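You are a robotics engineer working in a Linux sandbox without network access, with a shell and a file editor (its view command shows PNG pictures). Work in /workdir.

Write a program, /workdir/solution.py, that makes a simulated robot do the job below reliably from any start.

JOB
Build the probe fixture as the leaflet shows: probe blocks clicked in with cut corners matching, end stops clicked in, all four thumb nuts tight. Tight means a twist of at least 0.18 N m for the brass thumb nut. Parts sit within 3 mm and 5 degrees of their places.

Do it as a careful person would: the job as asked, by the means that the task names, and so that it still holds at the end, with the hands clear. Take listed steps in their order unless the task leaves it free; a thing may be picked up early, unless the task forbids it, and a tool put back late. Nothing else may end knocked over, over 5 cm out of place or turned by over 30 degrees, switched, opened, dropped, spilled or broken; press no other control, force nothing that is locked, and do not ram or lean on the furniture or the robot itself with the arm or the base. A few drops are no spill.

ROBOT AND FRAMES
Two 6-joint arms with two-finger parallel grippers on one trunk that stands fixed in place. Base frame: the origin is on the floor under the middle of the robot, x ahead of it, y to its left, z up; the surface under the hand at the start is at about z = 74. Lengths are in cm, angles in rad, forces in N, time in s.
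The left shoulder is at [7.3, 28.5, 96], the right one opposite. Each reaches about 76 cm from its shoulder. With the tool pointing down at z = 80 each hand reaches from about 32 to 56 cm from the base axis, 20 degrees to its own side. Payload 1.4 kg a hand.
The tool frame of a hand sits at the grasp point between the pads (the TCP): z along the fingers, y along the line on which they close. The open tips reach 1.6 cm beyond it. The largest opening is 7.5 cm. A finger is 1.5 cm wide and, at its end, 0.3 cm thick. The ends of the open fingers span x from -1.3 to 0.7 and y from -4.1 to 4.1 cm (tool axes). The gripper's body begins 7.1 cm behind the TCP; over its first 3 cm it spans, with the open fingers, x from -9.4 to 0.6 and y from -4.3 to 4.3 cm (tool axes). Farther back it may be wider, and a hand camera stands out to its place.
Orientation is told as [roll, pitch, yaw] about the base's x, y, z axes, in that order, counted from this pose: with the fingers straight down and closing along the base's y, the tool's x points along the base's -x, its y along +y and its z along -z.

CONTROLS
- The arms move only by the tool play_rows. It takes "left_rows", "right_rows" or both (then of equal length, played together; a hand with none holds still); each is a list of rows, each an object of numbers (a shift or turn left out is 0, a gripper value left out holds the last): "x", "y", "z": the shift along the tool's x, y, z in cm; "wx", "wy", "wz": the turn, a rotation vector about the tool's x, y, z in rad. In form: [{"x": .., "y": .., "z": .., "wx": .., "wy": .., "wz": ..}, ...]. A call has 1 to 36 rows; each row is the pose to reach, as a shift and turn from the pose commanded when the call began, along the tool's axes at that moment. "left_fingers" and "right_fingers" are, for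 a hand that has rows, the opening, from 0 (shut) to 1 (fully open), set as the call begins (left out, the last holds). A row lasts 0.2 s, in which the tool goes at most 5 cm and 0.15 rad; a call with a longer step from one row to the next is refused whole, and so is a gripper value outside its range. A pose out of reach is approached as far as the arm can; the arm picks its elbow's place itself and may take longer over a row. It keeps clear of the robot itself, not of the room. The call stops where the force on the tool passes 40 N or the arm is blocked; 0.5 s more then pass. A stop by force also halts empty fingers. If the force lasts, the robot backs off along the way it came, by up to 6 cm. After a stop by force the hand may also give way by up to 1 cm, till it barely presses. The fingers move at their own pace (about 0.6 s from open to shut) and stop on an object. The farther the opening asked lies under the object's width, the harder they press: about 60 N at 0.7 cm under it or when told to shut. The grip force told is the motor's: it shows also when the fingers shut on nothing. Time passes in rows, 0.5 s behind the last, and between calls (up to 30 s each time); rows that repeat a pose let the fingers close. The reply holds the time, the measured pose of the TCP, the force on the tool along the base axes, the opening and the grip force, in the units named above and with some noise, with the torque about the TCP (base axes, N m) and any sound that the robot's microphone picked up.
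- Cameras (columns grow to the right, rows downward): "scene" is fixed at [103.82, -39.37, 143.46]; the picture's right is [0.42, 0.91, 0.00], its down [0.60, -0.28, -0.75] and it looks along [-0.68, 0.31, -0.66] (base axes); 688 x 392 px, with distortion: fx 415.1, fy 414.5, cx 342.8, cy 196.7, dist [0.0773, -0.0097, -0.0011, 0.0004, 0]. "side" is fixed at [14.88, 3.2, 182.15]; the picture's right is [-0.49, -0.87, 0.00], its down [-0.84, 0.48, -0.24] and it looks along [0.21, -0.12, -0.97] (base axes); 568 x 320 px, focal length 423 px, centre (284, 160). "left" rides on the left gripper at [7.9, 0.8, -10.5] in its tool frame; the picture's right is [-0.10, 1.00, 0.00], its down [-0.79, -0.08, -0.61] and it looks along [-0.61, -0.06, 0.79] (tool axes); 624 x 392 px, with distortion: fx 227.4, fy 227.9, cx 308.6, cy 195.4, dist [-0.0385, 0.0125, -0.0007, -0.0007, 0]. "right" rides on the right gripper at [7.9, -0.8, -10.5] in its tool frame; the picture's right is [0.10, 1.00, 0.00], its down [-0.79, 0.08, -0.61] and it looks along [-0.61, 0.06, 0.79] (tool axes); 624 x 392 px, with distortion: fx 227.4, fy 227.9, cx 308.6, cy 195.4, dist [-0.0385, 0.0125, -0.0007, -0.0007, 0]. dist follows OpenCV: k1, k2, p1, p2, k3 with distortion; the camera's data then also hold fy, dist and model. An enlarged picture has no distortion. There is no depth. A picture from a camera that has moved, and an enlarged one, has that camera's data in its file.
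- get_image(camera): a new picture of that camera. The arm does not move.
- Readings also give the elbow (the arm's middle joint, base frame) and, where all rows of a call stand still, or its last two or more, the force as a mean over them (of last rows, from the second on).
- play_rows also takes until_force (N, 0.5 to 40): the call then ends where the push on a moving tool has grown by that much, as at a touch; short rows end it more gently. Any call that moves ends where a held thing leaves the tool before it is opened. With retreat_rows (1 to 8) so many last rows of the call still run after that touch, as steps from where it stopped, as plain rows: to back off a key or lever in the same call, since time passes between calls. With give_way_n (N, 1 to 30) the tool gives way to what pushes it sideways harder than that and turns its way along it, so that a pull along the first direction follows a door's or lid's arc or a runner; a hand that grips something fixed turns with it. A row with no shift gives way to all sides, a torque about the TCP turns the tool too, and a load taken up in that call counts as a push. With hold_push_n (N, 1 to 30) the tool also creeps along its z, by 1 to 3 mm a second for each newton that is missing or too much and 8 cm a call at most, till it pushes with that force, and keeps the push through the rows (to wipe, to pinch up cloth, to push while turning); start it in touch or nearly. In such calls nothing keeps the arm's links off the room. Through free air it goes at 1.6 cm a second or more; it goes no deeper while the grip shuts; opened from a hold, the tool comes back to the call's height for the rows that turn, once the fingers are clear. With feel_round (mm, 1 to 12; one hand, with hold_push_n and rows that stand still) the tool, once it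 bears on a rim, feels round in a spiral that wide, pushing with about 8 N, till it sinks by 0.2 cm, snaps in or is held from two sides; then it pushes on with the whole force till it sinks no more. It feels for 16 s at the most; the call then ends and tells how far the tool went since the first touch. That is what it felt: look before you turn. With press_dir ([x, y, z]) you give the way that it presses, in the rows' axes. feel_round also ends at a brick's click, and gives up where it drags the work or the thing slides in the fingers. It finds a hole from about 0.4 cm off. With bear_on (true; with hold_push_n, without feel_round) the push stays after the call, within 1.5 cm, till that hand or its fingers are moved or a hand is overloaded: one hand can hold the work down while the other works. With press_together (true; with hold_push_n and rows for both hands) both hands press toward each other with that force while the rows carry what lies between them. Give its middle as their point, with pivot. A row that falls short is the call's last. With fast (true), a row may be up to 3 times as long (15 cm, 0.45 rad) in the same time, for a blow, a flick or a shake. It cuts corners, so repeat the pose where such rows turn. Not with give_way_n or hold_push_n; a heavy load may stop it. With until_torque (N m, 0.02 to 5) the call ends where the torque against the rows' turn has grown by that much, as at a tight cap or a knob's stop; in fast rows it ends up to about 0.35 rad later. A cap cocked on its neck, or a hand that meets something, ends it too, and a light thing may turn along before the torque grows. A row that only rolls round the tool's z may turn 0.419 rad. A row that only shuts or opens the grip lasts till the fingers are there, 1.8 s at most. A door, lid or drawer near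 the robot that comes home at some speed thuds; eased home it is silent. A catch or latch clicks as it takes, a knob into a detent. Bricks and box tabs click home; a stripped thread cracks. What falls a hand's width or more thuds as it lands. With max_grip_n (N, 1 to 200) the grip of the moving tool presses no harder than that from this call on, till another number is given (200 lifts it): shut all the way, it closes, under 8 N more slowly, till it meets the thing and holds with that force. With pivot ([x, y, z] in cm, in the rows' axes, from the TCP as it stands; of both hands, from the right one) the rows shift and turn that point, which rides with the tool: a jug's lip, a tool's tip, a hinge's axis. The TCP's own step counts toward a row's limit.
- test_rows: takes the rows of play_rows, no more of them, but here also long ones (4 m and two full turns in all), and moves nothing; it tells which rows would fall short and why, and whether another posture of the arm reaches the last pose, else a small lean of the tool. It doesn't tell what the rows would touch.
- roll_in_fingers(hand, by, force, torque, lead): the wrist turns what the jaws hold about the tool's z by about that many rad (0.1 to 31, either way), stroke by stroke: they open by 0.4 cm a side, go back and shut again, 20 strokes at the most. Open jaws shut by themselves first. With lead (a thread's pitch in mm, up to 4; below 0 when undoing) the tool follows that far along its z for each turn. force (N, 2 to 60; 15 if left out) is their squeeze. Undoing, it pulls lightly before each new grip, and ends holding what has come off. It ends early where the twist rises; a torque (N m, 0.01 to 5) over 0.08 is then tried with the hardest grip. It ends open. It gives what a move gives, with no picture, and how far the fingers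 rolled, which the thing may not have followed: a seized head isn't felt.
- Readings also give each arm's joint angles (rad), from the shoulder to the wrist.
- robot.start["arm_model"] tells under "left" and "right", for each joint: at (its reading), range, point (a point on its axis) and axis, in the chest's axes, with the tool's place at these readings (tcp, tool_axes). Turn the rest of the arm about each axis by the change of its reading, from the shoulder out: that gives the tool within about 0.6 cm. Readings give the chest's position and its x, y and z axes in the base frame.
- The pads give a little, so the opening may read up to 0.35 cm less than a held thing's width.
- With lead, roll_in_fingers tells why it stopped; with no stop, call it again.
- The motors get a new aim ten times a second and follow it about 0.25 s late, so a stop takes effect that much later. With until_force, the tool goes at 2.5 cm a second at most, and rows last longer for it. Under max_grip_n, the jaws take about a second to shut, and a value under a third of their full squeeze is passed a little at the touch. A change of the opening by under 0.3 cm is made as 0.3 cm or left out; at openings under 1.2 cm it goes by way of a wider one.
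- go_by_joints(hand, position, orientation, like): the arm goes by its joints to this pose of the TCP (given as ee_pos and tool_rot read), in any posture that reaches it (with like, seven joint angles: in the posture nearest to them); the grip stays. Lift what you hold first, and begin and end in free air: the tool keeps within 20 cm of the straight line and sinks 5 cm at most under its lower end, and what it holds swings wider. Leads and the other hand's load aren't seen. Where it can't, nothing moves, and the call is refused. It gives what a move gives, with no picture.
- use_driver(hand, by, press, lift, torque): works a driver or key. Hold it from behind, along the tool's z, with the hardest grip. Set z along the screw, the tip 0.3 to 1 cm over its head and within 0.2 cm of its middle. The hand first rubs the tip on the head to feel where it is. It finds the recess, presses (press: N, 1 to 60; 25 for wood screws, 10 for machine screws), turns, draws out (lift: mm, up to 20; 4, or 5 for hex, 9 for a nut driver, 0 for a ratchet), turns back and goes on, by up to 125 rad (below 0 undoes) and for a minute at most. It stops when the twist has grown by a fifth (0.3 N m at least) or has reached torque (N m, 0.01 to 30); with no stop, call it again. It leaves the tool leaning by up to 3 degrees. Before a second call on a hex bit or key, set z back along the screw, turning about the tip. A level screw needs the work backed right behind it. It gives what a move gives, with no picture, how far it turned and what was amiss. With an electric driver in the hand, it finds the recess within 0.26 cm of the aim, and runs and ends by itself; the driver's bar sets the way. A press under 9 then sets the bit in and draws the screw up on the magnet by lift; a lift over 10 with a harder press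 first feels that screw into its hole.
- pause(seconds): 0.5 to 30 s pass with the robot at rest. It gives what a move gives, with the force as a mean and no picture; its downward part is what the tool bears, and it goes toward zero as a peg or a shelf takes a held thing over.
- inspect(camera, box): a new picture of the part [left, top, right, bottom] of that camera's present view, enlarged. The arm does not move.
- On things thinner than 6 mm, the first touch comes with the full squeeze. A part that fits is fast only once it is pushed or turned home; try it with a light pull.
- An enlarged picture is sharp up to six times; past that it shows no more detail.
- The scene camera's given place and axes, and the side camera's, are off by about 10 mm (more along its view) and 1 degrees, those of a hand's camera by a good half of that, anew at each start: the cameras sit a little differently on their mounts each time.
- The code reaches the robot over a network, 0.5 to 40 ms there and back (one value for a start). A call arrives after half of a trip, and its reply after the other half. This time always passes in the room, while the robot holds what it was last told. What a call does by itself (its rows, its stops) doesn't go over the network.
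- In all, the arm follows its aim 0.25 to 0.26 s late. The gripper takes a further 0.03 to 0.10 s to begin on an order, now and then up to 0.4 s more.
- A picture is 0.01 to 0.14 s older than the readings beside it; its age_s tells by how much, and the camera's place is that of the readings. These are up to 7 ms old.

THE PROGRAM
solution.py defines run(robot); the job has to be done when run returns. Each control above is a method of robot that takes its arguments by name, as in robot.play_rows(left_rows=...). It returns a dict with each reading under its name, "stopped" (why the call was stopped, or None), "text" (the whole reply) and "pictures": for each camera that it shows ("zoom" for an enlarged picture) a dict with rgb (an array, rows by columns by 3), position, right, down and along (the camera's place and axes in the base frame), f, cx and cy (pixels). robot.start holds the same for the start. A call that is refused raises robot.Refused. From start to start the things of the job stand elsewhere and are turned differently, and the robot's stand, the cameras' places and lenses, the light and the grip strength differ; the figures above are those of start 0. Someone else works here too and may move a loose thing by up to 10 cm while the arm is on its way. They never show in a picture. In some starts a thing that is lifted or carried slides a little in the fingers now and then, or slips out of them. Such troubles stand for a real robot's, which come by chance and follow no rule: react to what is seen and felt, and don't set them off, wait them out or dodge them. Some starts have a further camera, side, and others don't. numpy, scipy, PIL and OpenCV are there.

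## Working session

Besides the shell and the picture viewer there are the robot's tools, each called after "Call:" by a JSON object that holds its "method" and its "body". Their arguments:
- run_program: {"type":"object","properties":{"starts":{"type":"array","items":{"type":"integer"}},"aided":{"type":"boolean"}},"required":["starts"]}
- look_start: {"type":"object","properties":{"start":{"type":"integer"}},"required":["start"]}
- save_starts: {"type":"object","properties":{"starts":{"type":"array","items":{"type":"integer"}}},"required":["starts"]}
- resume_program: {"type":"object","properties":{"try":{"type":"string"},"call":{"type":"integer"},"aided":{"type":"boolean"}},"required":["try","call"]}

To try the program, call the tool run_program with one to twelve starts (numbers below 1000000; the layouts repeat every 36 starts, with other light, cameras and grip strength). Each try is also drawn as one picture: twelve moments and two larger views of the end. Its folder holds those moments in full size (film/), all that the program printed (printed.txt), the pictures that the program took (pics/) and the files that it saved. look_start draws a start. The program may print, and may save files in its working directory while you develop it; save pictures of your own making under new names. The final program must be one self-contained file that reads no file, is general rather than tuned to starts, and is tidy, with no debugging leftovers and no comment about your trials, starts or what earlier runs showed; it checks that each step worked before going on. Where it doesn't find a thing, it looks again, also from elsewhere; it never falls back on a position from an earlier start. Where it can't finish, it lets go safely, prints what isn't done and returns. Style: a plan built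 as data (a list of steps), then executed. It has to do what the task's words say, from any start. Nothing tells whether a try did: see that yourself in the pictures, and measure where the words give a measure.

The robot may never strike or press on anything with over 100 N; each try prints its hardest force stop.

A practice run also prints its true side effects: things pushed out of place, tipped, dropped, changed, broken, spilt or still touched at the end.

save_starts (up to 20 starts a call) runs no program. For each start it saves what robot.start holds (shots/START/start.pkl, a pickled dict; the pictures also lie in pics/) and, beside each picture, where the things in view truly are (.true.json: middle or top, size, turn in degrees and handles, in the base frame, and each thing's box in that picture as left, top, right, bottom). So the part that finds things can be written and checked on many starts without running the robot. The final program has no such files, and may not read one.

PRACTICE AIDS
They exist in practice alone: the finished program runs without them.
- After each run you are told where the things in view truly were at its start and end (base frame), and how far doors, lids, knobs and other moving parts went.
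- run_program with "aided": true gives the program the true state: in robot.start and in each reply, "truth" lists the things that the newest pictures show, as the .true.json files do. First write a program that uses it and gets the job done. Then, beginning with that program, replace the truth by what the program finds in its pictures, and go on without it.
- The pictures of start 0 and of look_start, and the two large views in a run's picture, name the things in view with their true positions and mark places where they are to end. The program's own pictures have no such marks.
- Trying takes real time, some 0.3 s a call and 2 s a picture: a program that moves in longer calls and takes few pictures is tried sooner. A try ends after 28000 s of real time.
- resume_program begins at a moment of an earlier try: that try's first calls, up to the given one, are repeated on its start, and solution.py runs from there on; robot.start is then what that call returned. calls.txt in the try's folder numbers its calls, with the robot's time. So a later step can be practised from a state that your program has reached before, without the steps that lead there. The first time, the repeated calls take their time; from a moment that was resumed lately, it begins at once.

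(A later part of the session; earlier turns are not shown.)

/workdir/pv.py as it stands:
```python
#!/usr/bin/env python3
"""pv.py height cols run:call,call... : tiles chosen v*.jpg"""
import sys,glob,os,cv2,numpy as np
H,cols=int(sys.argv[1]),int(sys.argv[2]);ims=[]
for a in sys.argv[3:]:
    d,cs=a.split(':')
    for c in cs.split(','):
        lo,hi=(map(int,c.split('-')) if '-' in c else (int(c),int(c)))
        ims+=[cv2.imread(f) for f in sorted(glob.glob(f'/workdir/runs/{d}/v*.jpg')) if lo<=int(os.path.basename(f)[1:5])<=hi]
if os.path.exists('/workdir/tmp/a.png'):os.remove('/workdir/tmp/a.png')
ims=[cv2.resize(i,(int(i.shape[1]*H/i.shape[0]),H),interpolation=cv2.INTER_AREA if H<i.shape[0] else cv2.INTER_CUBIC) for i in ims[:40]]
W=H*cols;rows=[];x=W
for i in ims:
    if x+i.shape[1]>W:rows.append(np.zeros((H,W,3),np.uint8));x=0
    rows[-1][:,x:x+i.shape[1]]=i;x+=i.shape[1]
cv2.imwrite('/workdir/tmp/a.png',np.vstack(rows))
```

```bash
cd /workdir && sed -n '/def sight/,/def look_from/p' src/h_cell.py; grep -n "def \|^class " src/h_cell.py src/f_board.py src/g_parts.py src/c_vision.py; rm -f tmp/a.png; ./pv.py 500 2 041_start121:784-785
```

```text
    def sight(self, arm):
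        """Corrects the arm's pose by the fixed things that its camera shows.  Returns the picture."""
        pic = arm.look()
        if arm.held:
            arm.held.T = arm.tool @ arm.hand
        marked = [thing for thing in self.things if thing.fixed and thing.marks]
        locate(arm, pic, marked, self.things)
        pics_out([pic], "sight", [apply(t.T, m[0]) for t in marked for m in t.marks])
        arm.correction = pic.T @ inv(arm.model.tool(arm.q) @ arm.model.eye)
        if arm.held:
            arm.held.T = arm.tool @ arm.hand
        return pic

    def see(self, arm, part, prior, reach, pic=None):
        """Refits a part's pose, within `reach` of where it is taken to be, in a picture.  False if it isn't there."""
        before = part.T
        if part.kind is PLATES:
            pic = arm.look()
            T, fit = refit(part, [pic], self.things, prior, reach / 2)
            found, fill = fit.matched > 0.55 and fit.count > 60, 1
        else:
            pic = pic or arm.look_at(part.middle)
            T, fit, fill = track(part.kind, pic, part.T, self.others(part), prior, reach)
            needed = (0.4, 0.2 * (part.kind is not SPRINGS)) if part is arm.held else (0.5, 0.2 if part.kind is SPRINGS else 0.3)
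            found = fill > needed[0] and fit.matched >= needed[1]
        log("see", part.name, six(inv(before) @ T) * [10, 10, 10, 57, 57, 57], f"m {fit.matched:.2f} n {fit.count} fill {fill:.2f}")
        pics_out([pic], f"see {fit.matched:.2f} {fill:.2f}", [apply(T, s) for s in part.solids])
        if found:
            part.T = T
        return found

    def look_from(self, point, part, steepness, merit):
src/h_cell.py:11:def bump(points, middle, spread):
src/h_cell.py:15:class Cell:
src/h_cell.py:16:    def __init__(self, robot):
src/h_cell.py:32:    def forget_views(self):
src/h_cell.py:35:    def parts(self, kind):
src/h_cell.py:38:    def missing(self, kinds):
src/h_cell.py:41:    def others(self, part):
src/h_cell.py:44:    def named(self, name):
src/h_cell.py:49:    def bring_out(self, arm):
src/h_cell.py:54:    def go(self, arm, T, opening=None):
src/h_cell.py:65:    def go_to_best(self, options):
src/h_cell.py:75:    def park(self, arm):
src/h_cell.py:82:    def free_spots(self, part):
src/h_cell.py:94:    def calibrate(self, arm):
src/h_cell.py:109:    def sight(self, arm):
src/h_cell.py:122:    def see(self, arm, part, prior, reach, pic=None):
src/h_cell.py:140:    def look_from(self, point, part, steepness, merit):
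src/h_cell.py:155:    def close_look(self, kinds, point, part=None):
src/h_cell.py:164:    def newcomer(self, found, sought=None):
src/h_cell.py:169:    def examine(self, part):
src/h_cell.py:183:    def read_key(self, part):
src/h_cell.py:191:            def merit(way):
src/h_cell.py:208:    def in_view(self, cameras, aims):
src/h_cell.py:220:    def scan(self, likely):
src/h_cell.py:239:    def find_flat(self, thing, height, pattern, middle, span, yaws):
src/h_cell.py:246:    def likeliest(self, kinds):
src/h_cell.py:265:    def gather(self):
src/h_cell.py:288:    def search(self, kinds, scans):
src/h_cell.py:301:    def survey(self):
src/h_cell.py:318:    def lose(self, part, found=None):
src/h_cell.py:325:    def loose(self, kind):
src/f_board.py:5:def top_view(pic, channel, z, xs, ys):
src/f_board.py:13:def spot(pics, channel, z, pattern, middle, span, yaws=(0.0,)):
src/f_board.py:48:def visible_marks(pic, marked, things, grow):
src/f_board.py:69:def fit_marks(pics, marked, things, prior, blur, start=np.eye(4)):
src/f_board.py:78:def locate(arm, pic, marked, things):
src/f_board.py:97:def refit(thing, pics, things, prior, blur):
src/f_board.py:105:def find_leaflet(pics):
src/f_board.py:126:def sight_fingers(arm):
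src/f_board.py:130:    def contours(pic, T):
src/f_board.py:145:def calibrate(arm, things, rng, count):
src/g_parts.py:6:class Kind:
src/g_parts.py:23:    def colour(self):
src/g_parts.py:27:    def middle(self):
src/g_parts.py:31:    def corners(self):
src/g_parts.py:35:    def points(self):
src/g_parts.py:40:    def round(self):
src/g_parts.py:43:    def copies(self, T):
src/g_parts.py:48:    def attitudes(self):
src/g_parts.py:83:class Part(Thing):
src/g_parts.py:91:    def middle(self):
src/g_parts.py:95:def shrunk(solid, by):
src/g_parts.py:101:def covered(pic, T, points, things):
src/g_parts.py:113:def decoys(pic, kind, things, grow=0.0):
src/g_parts.py:124:def part_contours(kind, things=()):
src/g_parts.py:129:    def contours(pic, T):
src/g_parts.py:154:def agreement(kind, pics, T, things=(), colours=None):
src/g_parts.py:173:def meeting_point(pics, rays, guess):
src/g_parts.py:181:def rough_poses(kind, pics, guess, things):
src/g_parts.py:205:def resting_side(T):
src/g_parts.py:211:def levelled(T, up):
src/g_parts.py:216:def prior_of(T, across, upward, tilt, yaw):
src/g_parts.py:222:def resting_gap(kind, T, things):
src/g_parts.py:229:def find_pose(kind, pics, guess, things):
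src/g_parts.py:234:    def judged(T, level, reaches):
src/g_parts.py:259:def identify(kinds, pics, guess, things, least):
src/g_parts.py:273:def key_evidence(part, pic, things):
src/g_parts.py:305:def track(kind, pic, T, things, prior, reach):
src/g_parts.py:321:def displacement(before, after, solids):
src/g_parts.py:323:    def edges(pic):
src/c_vision.py:4:def sample(image, uv):
src/c_vision.py:11:def camera_pose(data):
src/c_vision.py:16:def straightened(data):
src/c_vision.py:22:def disc(radius):
src/c_vision.py:27:class Picture:
src/c_vision.py:31:    def __init__(self, data, T):
src/c_vision.py:39:    def project(self, points):
src/c_vision.py:43:    def depth(self, points):
src/c_vision.py:46:    def rays(self, uv):
src/c_vision.py:50:    def on_plane(self, uv, z):
src/c_vision.py:54:    def inside(self, uv, border=2):
src/c_vision.py:57:    def paint(self, solids, grow=0.0, mask=None):
src/c_vision.py:69:    def closeup(self, point, span):
src/c_vision.py:80:    def moved(self, pixels):
src/c_vision.py:86:    def channel(self, name):
src/c_vision.py:105:def ramp(x, low, high):
src/c_vision.py:109:def wiry(r, g, b, v, scale=CLOSEUP_SCALE):
src/c_vision.py:120:def blackish(r, g, b, v):
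src/c_vision.py:147:class Contour:
src/c_vision.py:157:    def only(self, keep, **changes):
src/c_vision.py:161:def outline(pic, T, solid, channel, step=5.0, **options):
src/c_vision.py:170:def chain(pic, T, starts, ends, channel, step=5.0, **options):
src/c_vision.py:182:def peak(profile, weight):
src/c_vision.py:190:def find_edges(pic, T, contour, reach, hidden):
src/c_vision.py:200:    def profile(image, at, offsets):
src/c_vision.py:204:    def colour_edge(at, offsets, weight):
src/c_vision.py:232:class Fit:
src/c_vision.py:240:def fit_pose(pics, contours, T, spread, reaches, hidden=None, centre=None, play=1e-3):
```

View /workdir/tmp/a.png

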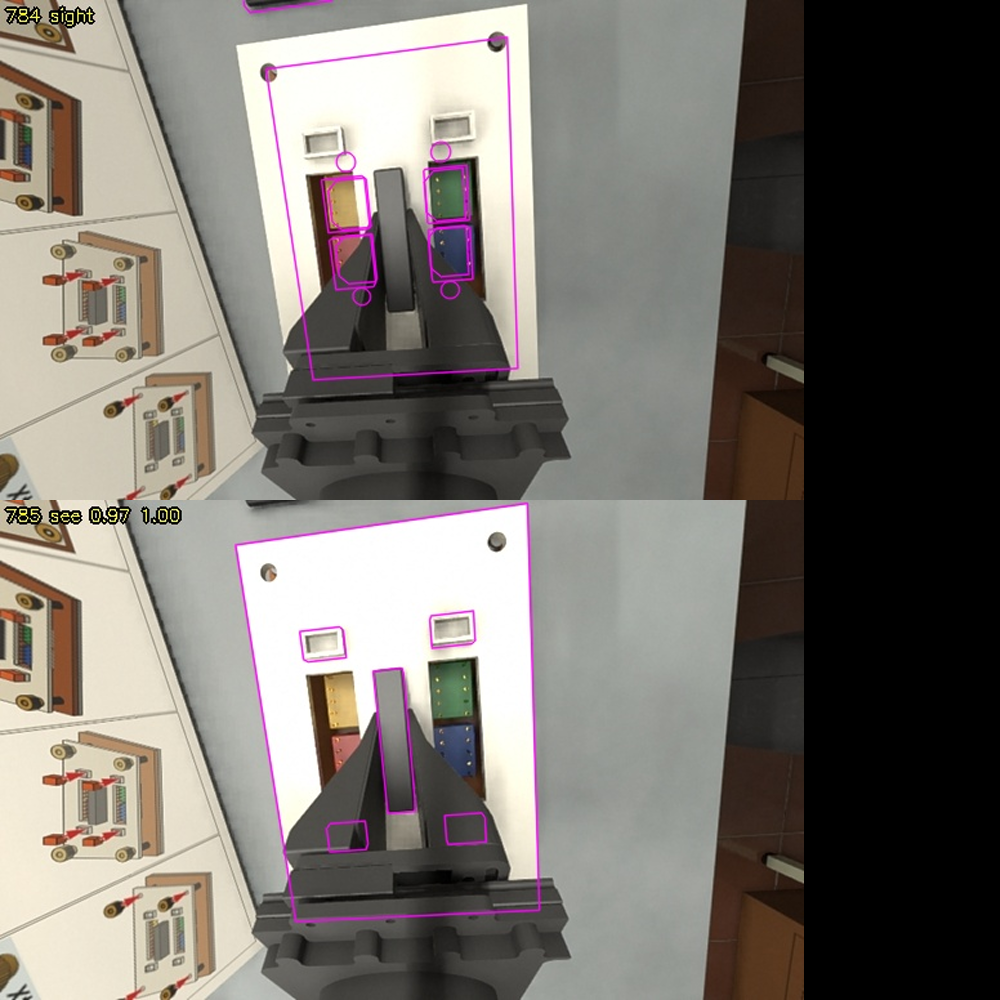

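```bash
cd /workdir && sed -n 44,104p src/f_board.py; sed -n 15,32p src/h_cell.py; sed -n 57,68p src/c_vision.py; sed -n 144,280p src/c_vision.py; sed -n 1,40p src/e_room.py
```

```text
               + [(box(2.6, 7.8, PLATE_TOP, PLATE_TOP, (x, 0)), "dark", dict(least=0.15)) for x in (-3.3, 3.3)]
               + [(ring(0.46, PLATE_TOP, at), "dark", dict(step=2.5, max_reach=5, least=0.15)) for at in POSTS])


def visible_marks(pic, marked, things, grow):
    """Contours of some things' marks (in the board's frame), without the bits that any of the things hide."""
    contours = []
    for owner in marked:
        for solid, channel, options in owner.marks:
            contour = outline(pic, np.eye(4), apply(owner.T, solid), channel, **options)
            contours.append((owner, contour.only(pic.inside(pic.project(contour.points), -40) & (pic.depth(contour.points) > 3))))
    points = np.concatenate([contour.points for _, contour in contours])
    owners = np.concatenate([np.full(len(contour.points), id(owner)) for owner, contour in contours])
    hidden = np.zeros(len(points), bool)
    for thing in (thing for thing in things if thing.solid):
        eye, local = apply(inv(thing.T), pic.T[:3, 3]), apply(inv(thing.T), points)
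        for solid, placed in zip(thing.solids, thing.placed()):
            hull = Hull.of(solid)
            ask = (points[:, 2] < placed[:, 2].max() - 0.1) & ~hidden
            ask &= (owners != id(thing)) | ((local @ hull.planes[:, :3].T + hull.planes[:, 3]).max(1) > grow + 0.05)
            hidden[ask] = hull.hides(eye, local[ask], grow)
    ends = np.cumsum([len(contour.points) for _, contour in contours])
    return [contour.only(~part) for (_, contour), part in zip(contours, np.split(hidden, ends))]


def fit_marks(pics, marked, things, prior, blur, start=np.eye(4)):
    """The motion, by about `blur` cm, that puts some things' marks where the pictures show them."""
    contours = {id(pic.rgb): visible_marks(pic, marked, things, min(blur + 0.1, 0.45)) for pic in pics}
    scale = np.mean([0.85 * pic.f / max(pic.T[2, 3] - marked[0].T[2, 3], 9.0) for pic in pics])
    widest = np.clip((3 * min(blur, 0.7) + 0.25) * scale, 5, 40)
    return fit_pose(pics, lambda pic, T: contours[id(pic.rgb)], start, prior, [*np.geomspace(widest, 2.5, 5), 2, 2],
                    centre=np.eye(4))


def locate(arm, pic, marked, things):
    """Corrects the pose of the arm's latest picture by the marks that it shows.  False if it shows too few."""
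    for widening, least in ((1, 50), (5, 110)):
        doubt = arm.model.doubt(arm.q) * widening ** 2
        blur = math.sqrt(np.trace(doubt[:3, :3]) + 100 * np.trace(doubt[3:, 3:]))
        starts = [np.eye(4)] + [shift(z=z) @ spot([pic], "board", BOARD_TOP + z, BOARD_PATTERN, (0, 0), (8, 8), SMALL_TURNS)
                                for z in (-3, 0, 3) if blur > 0.8]
        fit = max((fit_marks([pic], marked, things, np.linalg.inv(9 * doubt), blur, start) for start in starts),
                  key=lambda fit: fit.count)
        log("marks", arm.name, round(blur, 2), round(fit.matched, 2), fit.count, (six(fit.T) * [10, 10, 10, 57, 57, 57]).round(1))
        if fit.matched > (0.78 if blur > 0.45 else 0.6) and fit.count >= least:
            pic.T = inv(fit.T) @ pic.T
            arm.model.add_sight(arm.q, pic.T, fit.information)
            return True
        if blur > 0.45:
            break
    return False


def refit(thing, pics, things, prior, blur):
    """The pose of a thing with marks as pictures show it, given a prior's information in its own axes; and the fit."""
    back = np.linalg.inv(twists(thing.T))
    fit = fit_marks(pics, [thing], things, back.T @ prior @ back, blur)
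    log("refit", thing.name, round(fit.matched, 2), fit.count, six(fit.T @ thing.T) * [1, 1, 1, 57, 57, 57])
    return fit.T @ thing.T, fit


class Cell:
    def __init__(self, robot):
        self.rng = np.random.default_rng(0)
        pics = [Picture(straightened(data), camera_pose(data)) for data in robot.start["pictures"].values()]
        board = spot(pics, "board", TABLE_HEIGHT + BOARD_TOP, BOARD_PATTERN, (48, 4), (18, 18), SMALL_TURNS[3:-3])
        from_base = inv(shift(z=TABLE_HEIGHT) @ board)
        self.arms = [Arm(robot, name, from_base) for name in ("left", "right")]
        self.out = list(self.arms)
        self.base = Thing("base", BASE, np.eye(4), marks=BASE_MARKS, fixed=True)
        self.leaflet = Thing("leaflet", [box(8, 50, 0, 31, (4, 0))], pose(rot_y(LEAFLET_LEAN), (11.5, 0, 0)), False)
        self.clutter = Thing("clutter", [box(60, 130, 0, CLUTTER)], np.eye(4), False)
        self.trunk = Thing("trunk", [box(34, 89, 70, 86.5)], from_base, False)
        self.things = [self.base, self.leaflet, self.trunk,
                       Thing("surroundings", [box(20, 140, 0, 16, (40, 0)), box(90, 10, 0, 80, (0, -72))], np.eye(4), False)]
        self.forget_views()
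        self.hints, self.mishaps = [], []

    def forget_views(self):
    def paint(self, solids, grow=0.0, mask=None):
        """Mask of the outlines of convex solids, grown by so many pixels."""
        mask = np.zeros_like(self.hidden) if mask is None else mask
        for solid in solids:
            solid = solid[self.depth(solid) > 1.0]
            if len(solid) > 2:
                hull = cv2.convexHull((np.clip(self.project(solid), -6000, 6000) * 8).astype(np.int32))
                cv2.fillConvexPoly(mask, hull, 1, cv2.LINE_8, 3)
                if grow >= 0.5:
                    cv2.polylines(mask, [hull], True, 1, int(2 * grow), cv2.LINE_8, 3)
        return mask



@dataclass
class Contour:
    """Points on a model edge with their directions; the named channel is high on their inner side."""
    points: np.ndarray
    directions: np.ndarray
    channel: str = None
    rounding: float = 0.0
    max_reach: float = 1e3
    least: float = 0.2
    glossy: bool = False    # whether glare may turn the inner side white

    def only(self, keep, **changes):
        return replace(self, points=self.points[keep], directions=self.directions[keep], **changes)


def outline(pic, T, solid, channel, step=5.0, **options):
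    """The contour of a convex solid (given in the frame T) as the picture's camera sees it."""
    rays = unit(apply(inv(pic.T) @ T, solid))
    c = rays @ turn_between(UP, rays.sum(0))
    xy = c[:, :2] / np.maximum(c[:, 2:], 0.02) * 1000
    i = cv2.convexHull(xy.astype(np.float32), returnPoints=False, clockwise=False)[:, 0]
    return chain(pic, T, solid[i], solid[np.roll(i, -1)], channel, step, **options)


def chain(pic, T, starts, ends, channel, step=5.0, **options):
    """The contour along straight pieces."""
    depth = np.maximum(pic.depth(apply(T, (starts + ends) / 2)), 8.0)
    length = norm(ends - starts) * pic.f / depth + 1e-9
    total = np.r_[0, np.cumsum(length)]
    n = int(np.clip(total[-1] / step, 14, 300))
    t = (np.arange(n) + 0.5) * total[-1] / n
    k = np.searchsorted(total, t) - 1
    along = ends[k] - starts[k]
    return Contour(starts[k] + along * ((t - total[k]) / length[k])[:, None], unit(along), channel, **options)


def peak(profile, weight):
    """Index (with fraction) and height of each row's weighted maximum."""
    k = np.argmax((profile * weight)[:, 1:-1], 1) + 1
    rows = np.arange(len(k))
    a, b, c = profile[rows, k - 1], profile[rows, k], profile[rows, k + 1]
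    return k + np.clip(0.5 * (a - c) / np.minimum(a - 2 * b + c, -1e-6), -1, 1), b


def find_edges(pic, T, contour, reach, hidden):
    """Seeks the picture's edges across a contour: points, normals, places found, seen, found."""
    world = apply(T, contour.points)
    uv, depth = pic.project(world), pic.depth(world)
    tangent = unit(pic.project(world + 0.01 * contour.directions @ T[:3, :3].T) - uv)
    normal = np.c_[tangent[:, 1], -tangent[:, 0]]
    bulge = normal * (contour.rounding * pic.f / np.maximum(depth, 1))[:, None]
    uv = uv + bulge
    pace = max(0.5, reach / 12)

    def profile(image, at, offsets):
        grid = at[:, None] + normal[:, None] * offsets[None, :, None]
        return sum(sample(image, grid + tangent[:, None] * k) for k in (-1.5, 0, 1.5)) / 3

    def colour_edge(at, offsets, weight):
        p = profile(pic.channel("rgb"), at, np.r_[offsets[0] - 0.5, offsets, offsets[-1] + 0.5])
        k, height = peak(norm(p[:, 2:] - p[:, :-2]), weight)
        return at + normal * (offsets[0] + 0.5 * k)[:, None], height

    if contour.channel:
        offsets = np.arange(-reach - 4 * pace, reach + 4.01 * pace, pace)
        p = profile(pic.channel(contour.channel), uv, offsets)
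        fall = (p[:, :-6] + p[:, 1:-5] - p[:, 5:-1] - p[:, 6:]) / 2
        if contour.glossy:
            p = profile(pic.channel("rgb"), uv, offsets)
            glare = ramp(p[:, :-6].min(-1), 150, 220) * ramp((p[:, 1:-5] - p[:, 5:-1]).max(-1), 5, 40)
            fall = np.maximum(fall, 0.7 * glare)
        offsets = offsets[3:-3]
        k, height = peak(fall, 1 - 0.35 * (offsets / reach) ** 2)
        edge, found = uv + normal * (offsets[0] + pace * k)[:, None], height > contour.least
        if reach < 6 and contour.channel != "wire":
            offsets = np.arange(-2, 2.01, 0.5)
            edge = colour_edge(edge, offsets, 1 - 0.12 * offsets ** 2)[0]
    else:
        offsets = np.arange(-reach - 0.5, reach + 0.51, 0.5)
        edge, height = colour_edge(uv, offsets, 1 - 0.3 * (offsets / reach) ** 2)
        found = height > 5
    seen = pic.inside(uv) & (depth > 4) & (sample(hidden, uv) == 0)
    return contour.points, normal, edge - bulge, seen, seen & found & pic.inside(edge) & (sample(hidden, edge) == 0)


@dataclass
class Fit:
    T: np.ndarray
    information: np.ndarray
    matched: float
    count: int
    pics: list


def fit_pose(pics, contours, T, spread, reaches, hidden=None, centre=None, play=1e-3):
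    """Moves the pose T till the model's contours lie on the pictures' edges.

    spread holds the prior's deviations about `centre` (T if left out) in the model's axes, or its
    information matrix; reaches the search distances in pixels, one a round.  Each picture may
    shift by about `play` pixels.
    """
    centre = T if centre is None else centre
    prior = np.eye(6 + 2 * len(pics)) / play ** 2
    prior[:6, :6] = np.diag(1 / np.square(spread)) if np.ndim(spread) == 1 else spread
    hidden = hidden or [pic.hidden for pic in pics]
    shifts = np.zeros((len(pics), 2))
    for reach in reaches:
        edges, seen = [], 0
        for k, (pic, mask) in enumerate(zip(pics, hidden)):
            found_here = [(np.zeros((0, 3)), np.zeros((0, 2)), np.zeros((0, 2)))]
            for contour in contours(pic, T):
                if reach <= contour.max_reach and len(contour.points):
                    points, normal, edge, visible, found = find_edges(pic.moved(shifts[k]), T, contour, reach, mask)
                    found_here.append((points[found], normal[found], edge[found]))
                    seen += visible.sum() if contour.channel else found.sum()
            edges.append([np.concatenate(column) for column in zip(*found_here)])
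        if sum(len(e[0]) for e in edges) < 8:
            return Fit(T, np.zeros((6, 6)), 0.0, 0, pics)
        for scale in (reach / 2, reach / 4, reach / 5):
            rows, errors = [], []
            for k, (pic, (points, normal, edge)) in enumerate(zip(pics, edges)):
                M = inv(pic.T) @ T
                c = apply(M, points)
                xy = c[:, :2] / c[:, 2:]
                errors.append(((xy * pic.f + pic.centre + shifts[k] - edge) * normal).sum(1))
                slope = (np.c_[normal, -(normal * xy).sum(1)] * pic.f / c[:, 2:]) @ M[:3, :3]
                rows.append(np.c_[slope, np.cross(points, slope), np.kron(np.eye(len(pics))[k], normal)])
            J, error, scale = np.concatenate(rows), np.concatenate(errors), max(scale, 0.6)
            weight = 1 / (1 + (error / scale) ** 2) ** 2 / (1.5 * scale) ** 2
            information = (J.T * weight) @ J
            state = np.r_[six(inv(centre) @ T), shifts.ravel()]
            step = np.linalg.solve(information + prior, -J.T @ (weight * error) - prior @ state)
            T, shifts = T @ motion(step[:6]), shifts + step[6:].reshape(-1, 2)
    count = int((np.abs(error + J @ step) < 1.3).sum())
    return Fit(T, information[:6, :6], count / max(seen, 1), count, [pic.moved(s) for pic, s in zip(pics, shifts)])


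# ---------------------------------------------------------------- the workplace and free moves

@dataclass(eq=False)
class Thing:
    """Something in the workplace: convex solids in its own frame, and that frame's pose."""
    name: str
    solids: list
    T: np.ndarray = None
    solid: bool = True      # False for a zone that is merely kept clear of
    marks: list = ()        # shapes, with their channels and contour options, by which a camera finds it
    fixed: bool = False     # whether it is where it is to stay

    def placed(self):
        return [apply(self.T, solid) for solid in self.solids]

    def hides(self, eye, points, grow=-0.015):
        """Whether it lies between the eye and each of the points."""
        back = inv(self.T)
        return np.any([Hull.of(solid).hides(apply(back, eye), apply(back, points), grow) for solid in self.solids], 0)

    def distance(self, points):
        """From points to the boxes (or, for round solids, cylinders) around the solids."""
        local, least = apply(inv(self.T), points), np.inf
        for solid in self.solids:
            low, high = solid.min(0), solid.max(0)
            half, p = (high - low) / 2, np.abs(local - (low + high) / 2)
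            if len(solid) > 24:
                p = np.stack([norm(p[..., :2]) - half[0], p[..., 2] - half[2]], -1)
            else:
                p = p - half
            least = np.minimum(least, norm(np.maximum(p, 0)) + np.minimum(p.max(-1), 0))
        return least


def clearance(things, tools, width, load=None, cap=2.5, table=True):
    """Least gap between the things and the gripper (with a load's points) at each of the tool poses."""
    if tools.size > 16 * 500:
        flat = tools.reshape(-1, 4, 4)
```

```bash
cd /workdir && wc -l src/*.py && cat build.sh && cat dryall && ls runs | tail -20
```

```text
   177 src/a_geometry.py
    66 src/b_shapes.py
   280 src/c_vision.py
   374 src/d_arm.py
   124 src/e_room.py
   171 src/f_board.py
   332 src/g_parts.py
   334 src/h_cell.py
   248 src/i_grasps.py
   423 src/j_skills.py
    84 src/k_plan.py
  2613 total
#!/bin/bash
# build.sh [experiment files...]
cd /workdir; cat src/[a-z]_*.py "$@" > solution.py; python3 -m py_compile solution.py
#!/bin/bash
cd /workdir; export OMP_NUM_THREADS=1
L=${@:-$(ls runs/03[4-9]*/snap_ex.pkl | sed 's/.*start//;s/\/.*//' | sort -nu)}
echo $L | tr ' ' '\n' | xargs -P2 -I{} sh -c 'python3 dry.py {} > tmp/dry_{}.txt 2>&1'
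for s in $L; do cat tmp/dry_$s.txt; done | grep -v '^$' | cut -c1-220
037_start84
037_start85
037_start88
037_start93
037_start97
038_start84
039_start84
040_start84
041_start109
041_start110
041_start113
041_start114
041_start116
041_start118
041_start119
041_start120
041_start121
041_start122
041_start130
041_start140
```

```bash
cd /workdir && cat src/f_board.py
```

```text
# ---------------------------------------------------------------- finding the board, calibrating the arms

def top_view(pic, channel, z, xs, ys):
    """A picture's channel laid onto a level grid, and where on the grid the picture shows anything."""
    grid = np.stack(np.meshgrid(xs, ys, [z], indexing="ij"), -1)[:, :, 0]
    uv = pic.project(grid)
    seen = pic.inside(uv) & (pic.depth(grid) > 4) & (sample(pic.hidden, uv) == 0)
    return sample(pic.channel(channel), uv), seen


def spot(pics, channel, z, pattern, middle, span, yaws=(0.0,)):
    """The pose near a middle at which a pattern of weighted rectangles best matches the pictures' top views."""
    cell, rim = 0.4, 60
    xs, ys = (m + cell * np.arange(-int(s / cell) - rim, int(s / cell) + rim + 1) for m, s in zip(middle, span))
    total = np.zeros((len(xs), len(ys)), np.float32)
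    for pic in pics:
        value, seen = top_view(pic, channel, z, xs, ys)
        if seen.sum() > 200:
            total += np.clip(value - np.median(value[seen]), -0.6, 1.2) * seen
    grid = np.stack(np.meshgrid(*[cell * np.arange(-rim, rim + 1)] * 2, [0], indexing="ij"), -1)[:, :, 0]
    results = []
    for yaw in yaws:
        local, kernel = grid @ rot_z(yaw), np.zeros(grid.shape[:2], np.float32)
        for size_x, size_y, x, weight in pattern:
            inside = np.clip(([size_x / 2, size_y / 2] - np.abs(local[..., :2] - [x, 0])) / cell + 0.5, 0, 1).prod(-1)
            kernel += (weight - kernel) * inside
        _, score, _, (j, i) = cv2.minMaxLoc(cv2.matchTemplate(total, kernel, cv2.TM_CCORR))
        results.append((score, pose(rot_z(yaw), (xs[i + rim], ys[j + rim], 0))))
    return max(results, key=lambda result: result[0])[1]


SMALL_TURNS = np.arange(-15, 16, 3) * DEG
BOARD_PATTERN = [(21, 28, 0, -1), (16, 23, 0, 1)]
TRAY_PATTERN = [(26, 26, 0, -1), (22.6, 22.6, 0, 1), (16, 16, 0, 0.2)]
PLATE_PATTERN = [(18, 25, 0, 0.5), (14.6, 21.4, 0, -0.7), (2.6, 7.8, -3.3, 0), (2.6, 7.8, 3.3, 0), (1.6, 7, 0, 4)]


BASE_MARKS = ([(BOARD, "board", {})] + [(solid, "dark", dict(max_reach=8, least=0.4)) for solid in BASE[1:5]]
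              + [(ring(0.66, BOARD_TOP + 0.04, at), "light", dict(step=2.5, max_reach=3, least=0.1)) for at in DOTS])
TRAY_MARKS = [(TRAY[0], "dark", dict(least=0.25))]
PLATE_MARKS = ([(PLATE[0][4:], "light", dict(least=0.08)), (PLATE[1], "dark", dict(least=0.4))]
               + [(box(2.6, 7.8, PLATE_TOP, PLATE_TOP, (x, 0)), "dark", dict(least=0.15)) for x in (-3.3, 3.3)]
               + [(ring(0.46, PLATE_TOP, at), "dark", dict(step=2.5, max_reach=5, least=0.15)) for at in POSTS])


def visible_marks(pic, marked, things, grow):
    """Contours of some things' marks (in the board's frame), without the bits that any of the things hide."""
    contours = []
    for owner in marked:
        for solid, channel, options in owner.marks:
            contour = outline(pic, np.eye(4), apply(owner.T, solid), channel, **options)
            contours.append((owner, contour.only(pic.inside(pic.project(contour.points), -40) & (pic.depth(contour.points) > 3))))
    points = np.concatenate([contour.points for _, contour in contours])
    owners = np.concatenate([np.full(len(contour.points), id(owner)) for owner, contour in contours])
    hidden = np.zeros(len(points), bool)
    for thing in (thing for thing in things if thing.solid):
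        eye, local = apply(inv(thing.T), pic.T[:3, 3]), apply(inv(thing.T), points)
        for solid, placed in zip(thing.solids, thing.placed()):
            hull = Hull.of(solid)
            ask = (points[:, 2] < placed[:, 2].max() - 0.1) & ~hidden
            ask &= (owners != id(thing)) | ((local @ hull.planes[:, :3].T + hull.planes[:, 3]).max(1) > grow + 0.05)
            hidden[ask] = hull.hides(eye, local[ask], grow)
    ends = np.cumsum([len(contour.points) for _, contour in contours])
    return [contour.only(~part) for (_, contour), part in zip(contours, np.split(hidden, ends))]


def fit_marks(pics, marked, things, prior, blur, start=np.eye(4)):
    """The motion, by about `blur` cm, that puts some things' marks where the pictures show them."""
    contours = {id(pic.rgb): visible_marks(pic, marked, things, min(blur + 0.1, 0.45)) for pic in pics}
    scale = np.mean([0.85 * pic.f / max(pic.T[2, 3] - marked[0].T[2, 3], 9.0) for pic in pics])
    widest = np.clip((3 * min(blur, 0.7) + 0.25) * scale, 5, 40)
    return fit_pose(pics, lambda pic, T: contours[id(pic.rgb)], start, prior, [*np.geomspace(widest, 2.5, 5), 2, 2],
                    centre=np.eye(4))


def locate(arm, pic, marked, things):
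    """Corrects the pose of the arm's latest picture by the marks that it shows.  False if it shows too few."""
    for widening, least in ((1, 50), (5, 110)):
        doubt = arm.model.doubt(arm.q) * widening ** 2
        blur = math.sqrt(np.trace(doubt[:3, :3]) + 100 * np.trace(doubt[3:, 3:]))
        starts = [np.eye(4)] + [shift(z=z) @ spot([pic], "board", BOARD_TOP + z, BOARD_PATTERN, (0, 0), (8, 8), SMALL_TURNS)
                                for z in (-3, 0, 3) if blur > 0.8]
        fit = max((fit_marks([pic], marked, things, np.linalg.inv(9 * doubt), blur, start) for start in starts),
                  key=lambda fit: fit.count)
        log("marks", arm.name, round(blur, 2), round(fit.matched, 2), fit.count, (six(fit.T) * [10, 10, 10, 57, 57, 57]).round(1))
        if fit.matched > (0.78 if blur > 0.45 else 0.6) and fit.count >= least:
            pic.T = inv(fit.T) @ pic.T
            arm.model.add_sight(arm.q, pic.T, fit.information)
            return True
        if blur > 0.45:
            break
    return False


def refit(thing, pics, things, prior, blur):
    """The pose of a thing with marks as pictures show it, given a prior's information in its own axes; and the fit."""
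    back = np.linalg.inv(twists(thing.T))
    fit = fit_marks(pics, [thing], things, back.T @ prior @ back, blur)
    log("refit", thing.name, round(fit.matched, 2), fit.count, six(fit.T @ thing.T) * [1, 1, 1, 57, 57, 57])
    return fit.T @ thing.T, fit


def find_leaflet(pics):
    """The pose at which the pictures best show the leaflet's lower and side edges as the rim of white paper."""
    wide, high = np.ptp(LEAFLET, axis=0)[1:]
    t = np.linspace(0.03, 0.97, 12)
    rim = np.concatenate([np.c_[0 * t - 0.3, y + 0 * t, z * t] for y, z in (((t - 0.5) * wide, 0), (wide / 2, high), (-wide / 2, high))])
    inward = np.repeat([[0, 0, 1], [0, -1, 0], [0, 1, 0]], len(t), 0)
    best, steps = np.array([15.0, 0.0, 0.0]), np.array([0.8, 1.0, 2 * DEG])
    for n, gap in ((8, 0.9), (3, 0.4)):
        grid = best + steps * np.array(list(itertools.product(range(-n, n + 1), repeat=3)))
        T = pose(rot_z(grid[:, 2]) @ rot_y(LEAFLET_LEAN), grid * [1, 1, 0])
        inner, outer, score = apply(T, rim + gap * inward), apply(T, rim - gap * inward), 0
        for pic in pics:
            a, b = pic.project(inner), pic.project(outer)
            seen = pic.inside(a) & pic.inside(b) & (pic.depth(inner) > 4) & (sample(pic.hidden, a) + sample(pic.hidden, b) == 0)
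            paper, beyond = sample(pic.channel("rgb"), a), sample(pic.channel("rgb"), b)
            white = ramp(paper.min(-1) / np.percentile(pic.rgb[::8, ::8].min(-1), 97), 0.45, 0.7)
            score = score + (seen * (white * ramp((paper - beyond).max(-1), 3, 25) - 0.25)).sum(1)
        best, steps = grid[score.argmax()], steps / 3
    return T[score.argmax()]


def sight_fingers(arm):
    """Fits the fingers' ends in a new picture, which tells the arm how its camera is mounted."""
    rims = [((FINGER_RIM + [0, arm.width / 2, 0]) * [1, side, 1])[::-side] for side in (-1, 1)]

    def contours(pic, T):
        return [chain(pic, T, rim[:-1], rim[1:], "dark", 3.0, least=0.25) for rim in rims]

    pic = arm.look(apply(arm.tool, np.concatenate(rims)), 12 if arm.model.fingers else 25)
    pic.T, pic.hidden = np.eye(4), 0 * pic.hidden
    spread = [0.6, 0.6, 0.9, DEG, DEG, DEG]
    widest = pic.f * (0.012 if arm.model.fingers else 0.075)
    fit = fit_pose([pic], contours, inv(arm.model.eye), spread, [*np.geomspace(widest, 2.5, 6), 2, 2])
    log("fingers", arm.name, arm.width, round(fit.matched, 2), fit.count, (six(arm.model.eye @ fit.T) * [10, 10, 10, 57, 57, 57]).round(1))
    if fit.matched > 0.5 and fit.count > 30:
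        arm.model.add_fingers(fit)
        return True
    return False


def calibrate(arm, things, rng, count):
    """Looks at the board from postures that tell the most about the arm, till it has so many sights."""
    model, pics, misses = arm.model, [], 0
    typical = np.diag(np.square([0.1, 0.1, 0.1, 0.25 * DEG, 0.25 * DEG, 0.15 * DEG]))
    for _ in range(4 * count):
        if len(model.sights) >= count:
            return pics
        if misses >= 3:
            model.sights, pics, misses = [], [], 0
            model.learn()
        early = len(model.sights) < 2
        tools, q = viewpoints(arm, things, BOARD_TOP * UP, 28 if early else 21, 38, rng, 6.0 if early else 3.0,
                              steepness=(0.8 if early else 0.55, 1))
        corners = apply(inv(tools @ model.eye), BOARD)
        slopes = corners[..., :2] / np.maximum(corners[..., 2:], 1.0)
        shown = ((np.abs(slopes[..., 0]) < 1.3) & (slopes[..., 1] > -0.82) & (slopes[..., 1] < 0.1)).mean(-1)
        J = model.camera_slopes(q)[1]
        gain = np.linalg.slogdet(J @ model.covariance @ np.swapaxes(J, 1, 2) + typical)[1] - np.linalg.slogdet(typical)[1]
        worth = (1 if early else gain) / (2 + np.abs(q - arm.q).max(-1)) * shown ** 2
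        try:
            arm.follow(route(arm, things, tools[np.argmax(worth)], arm.width))
        except Trouble:
            continue
        pic = arm.look(BOARD if len(model.sights) > 3 else None, 10)
        found = locate(arm, pic, [thing for thing in things if thing.name == "base"], things)
        pics, misses = (pics + [pic], 0) if found else (pics, misses + 1)
    raise Trouble("the board could not be seen well enough")
```

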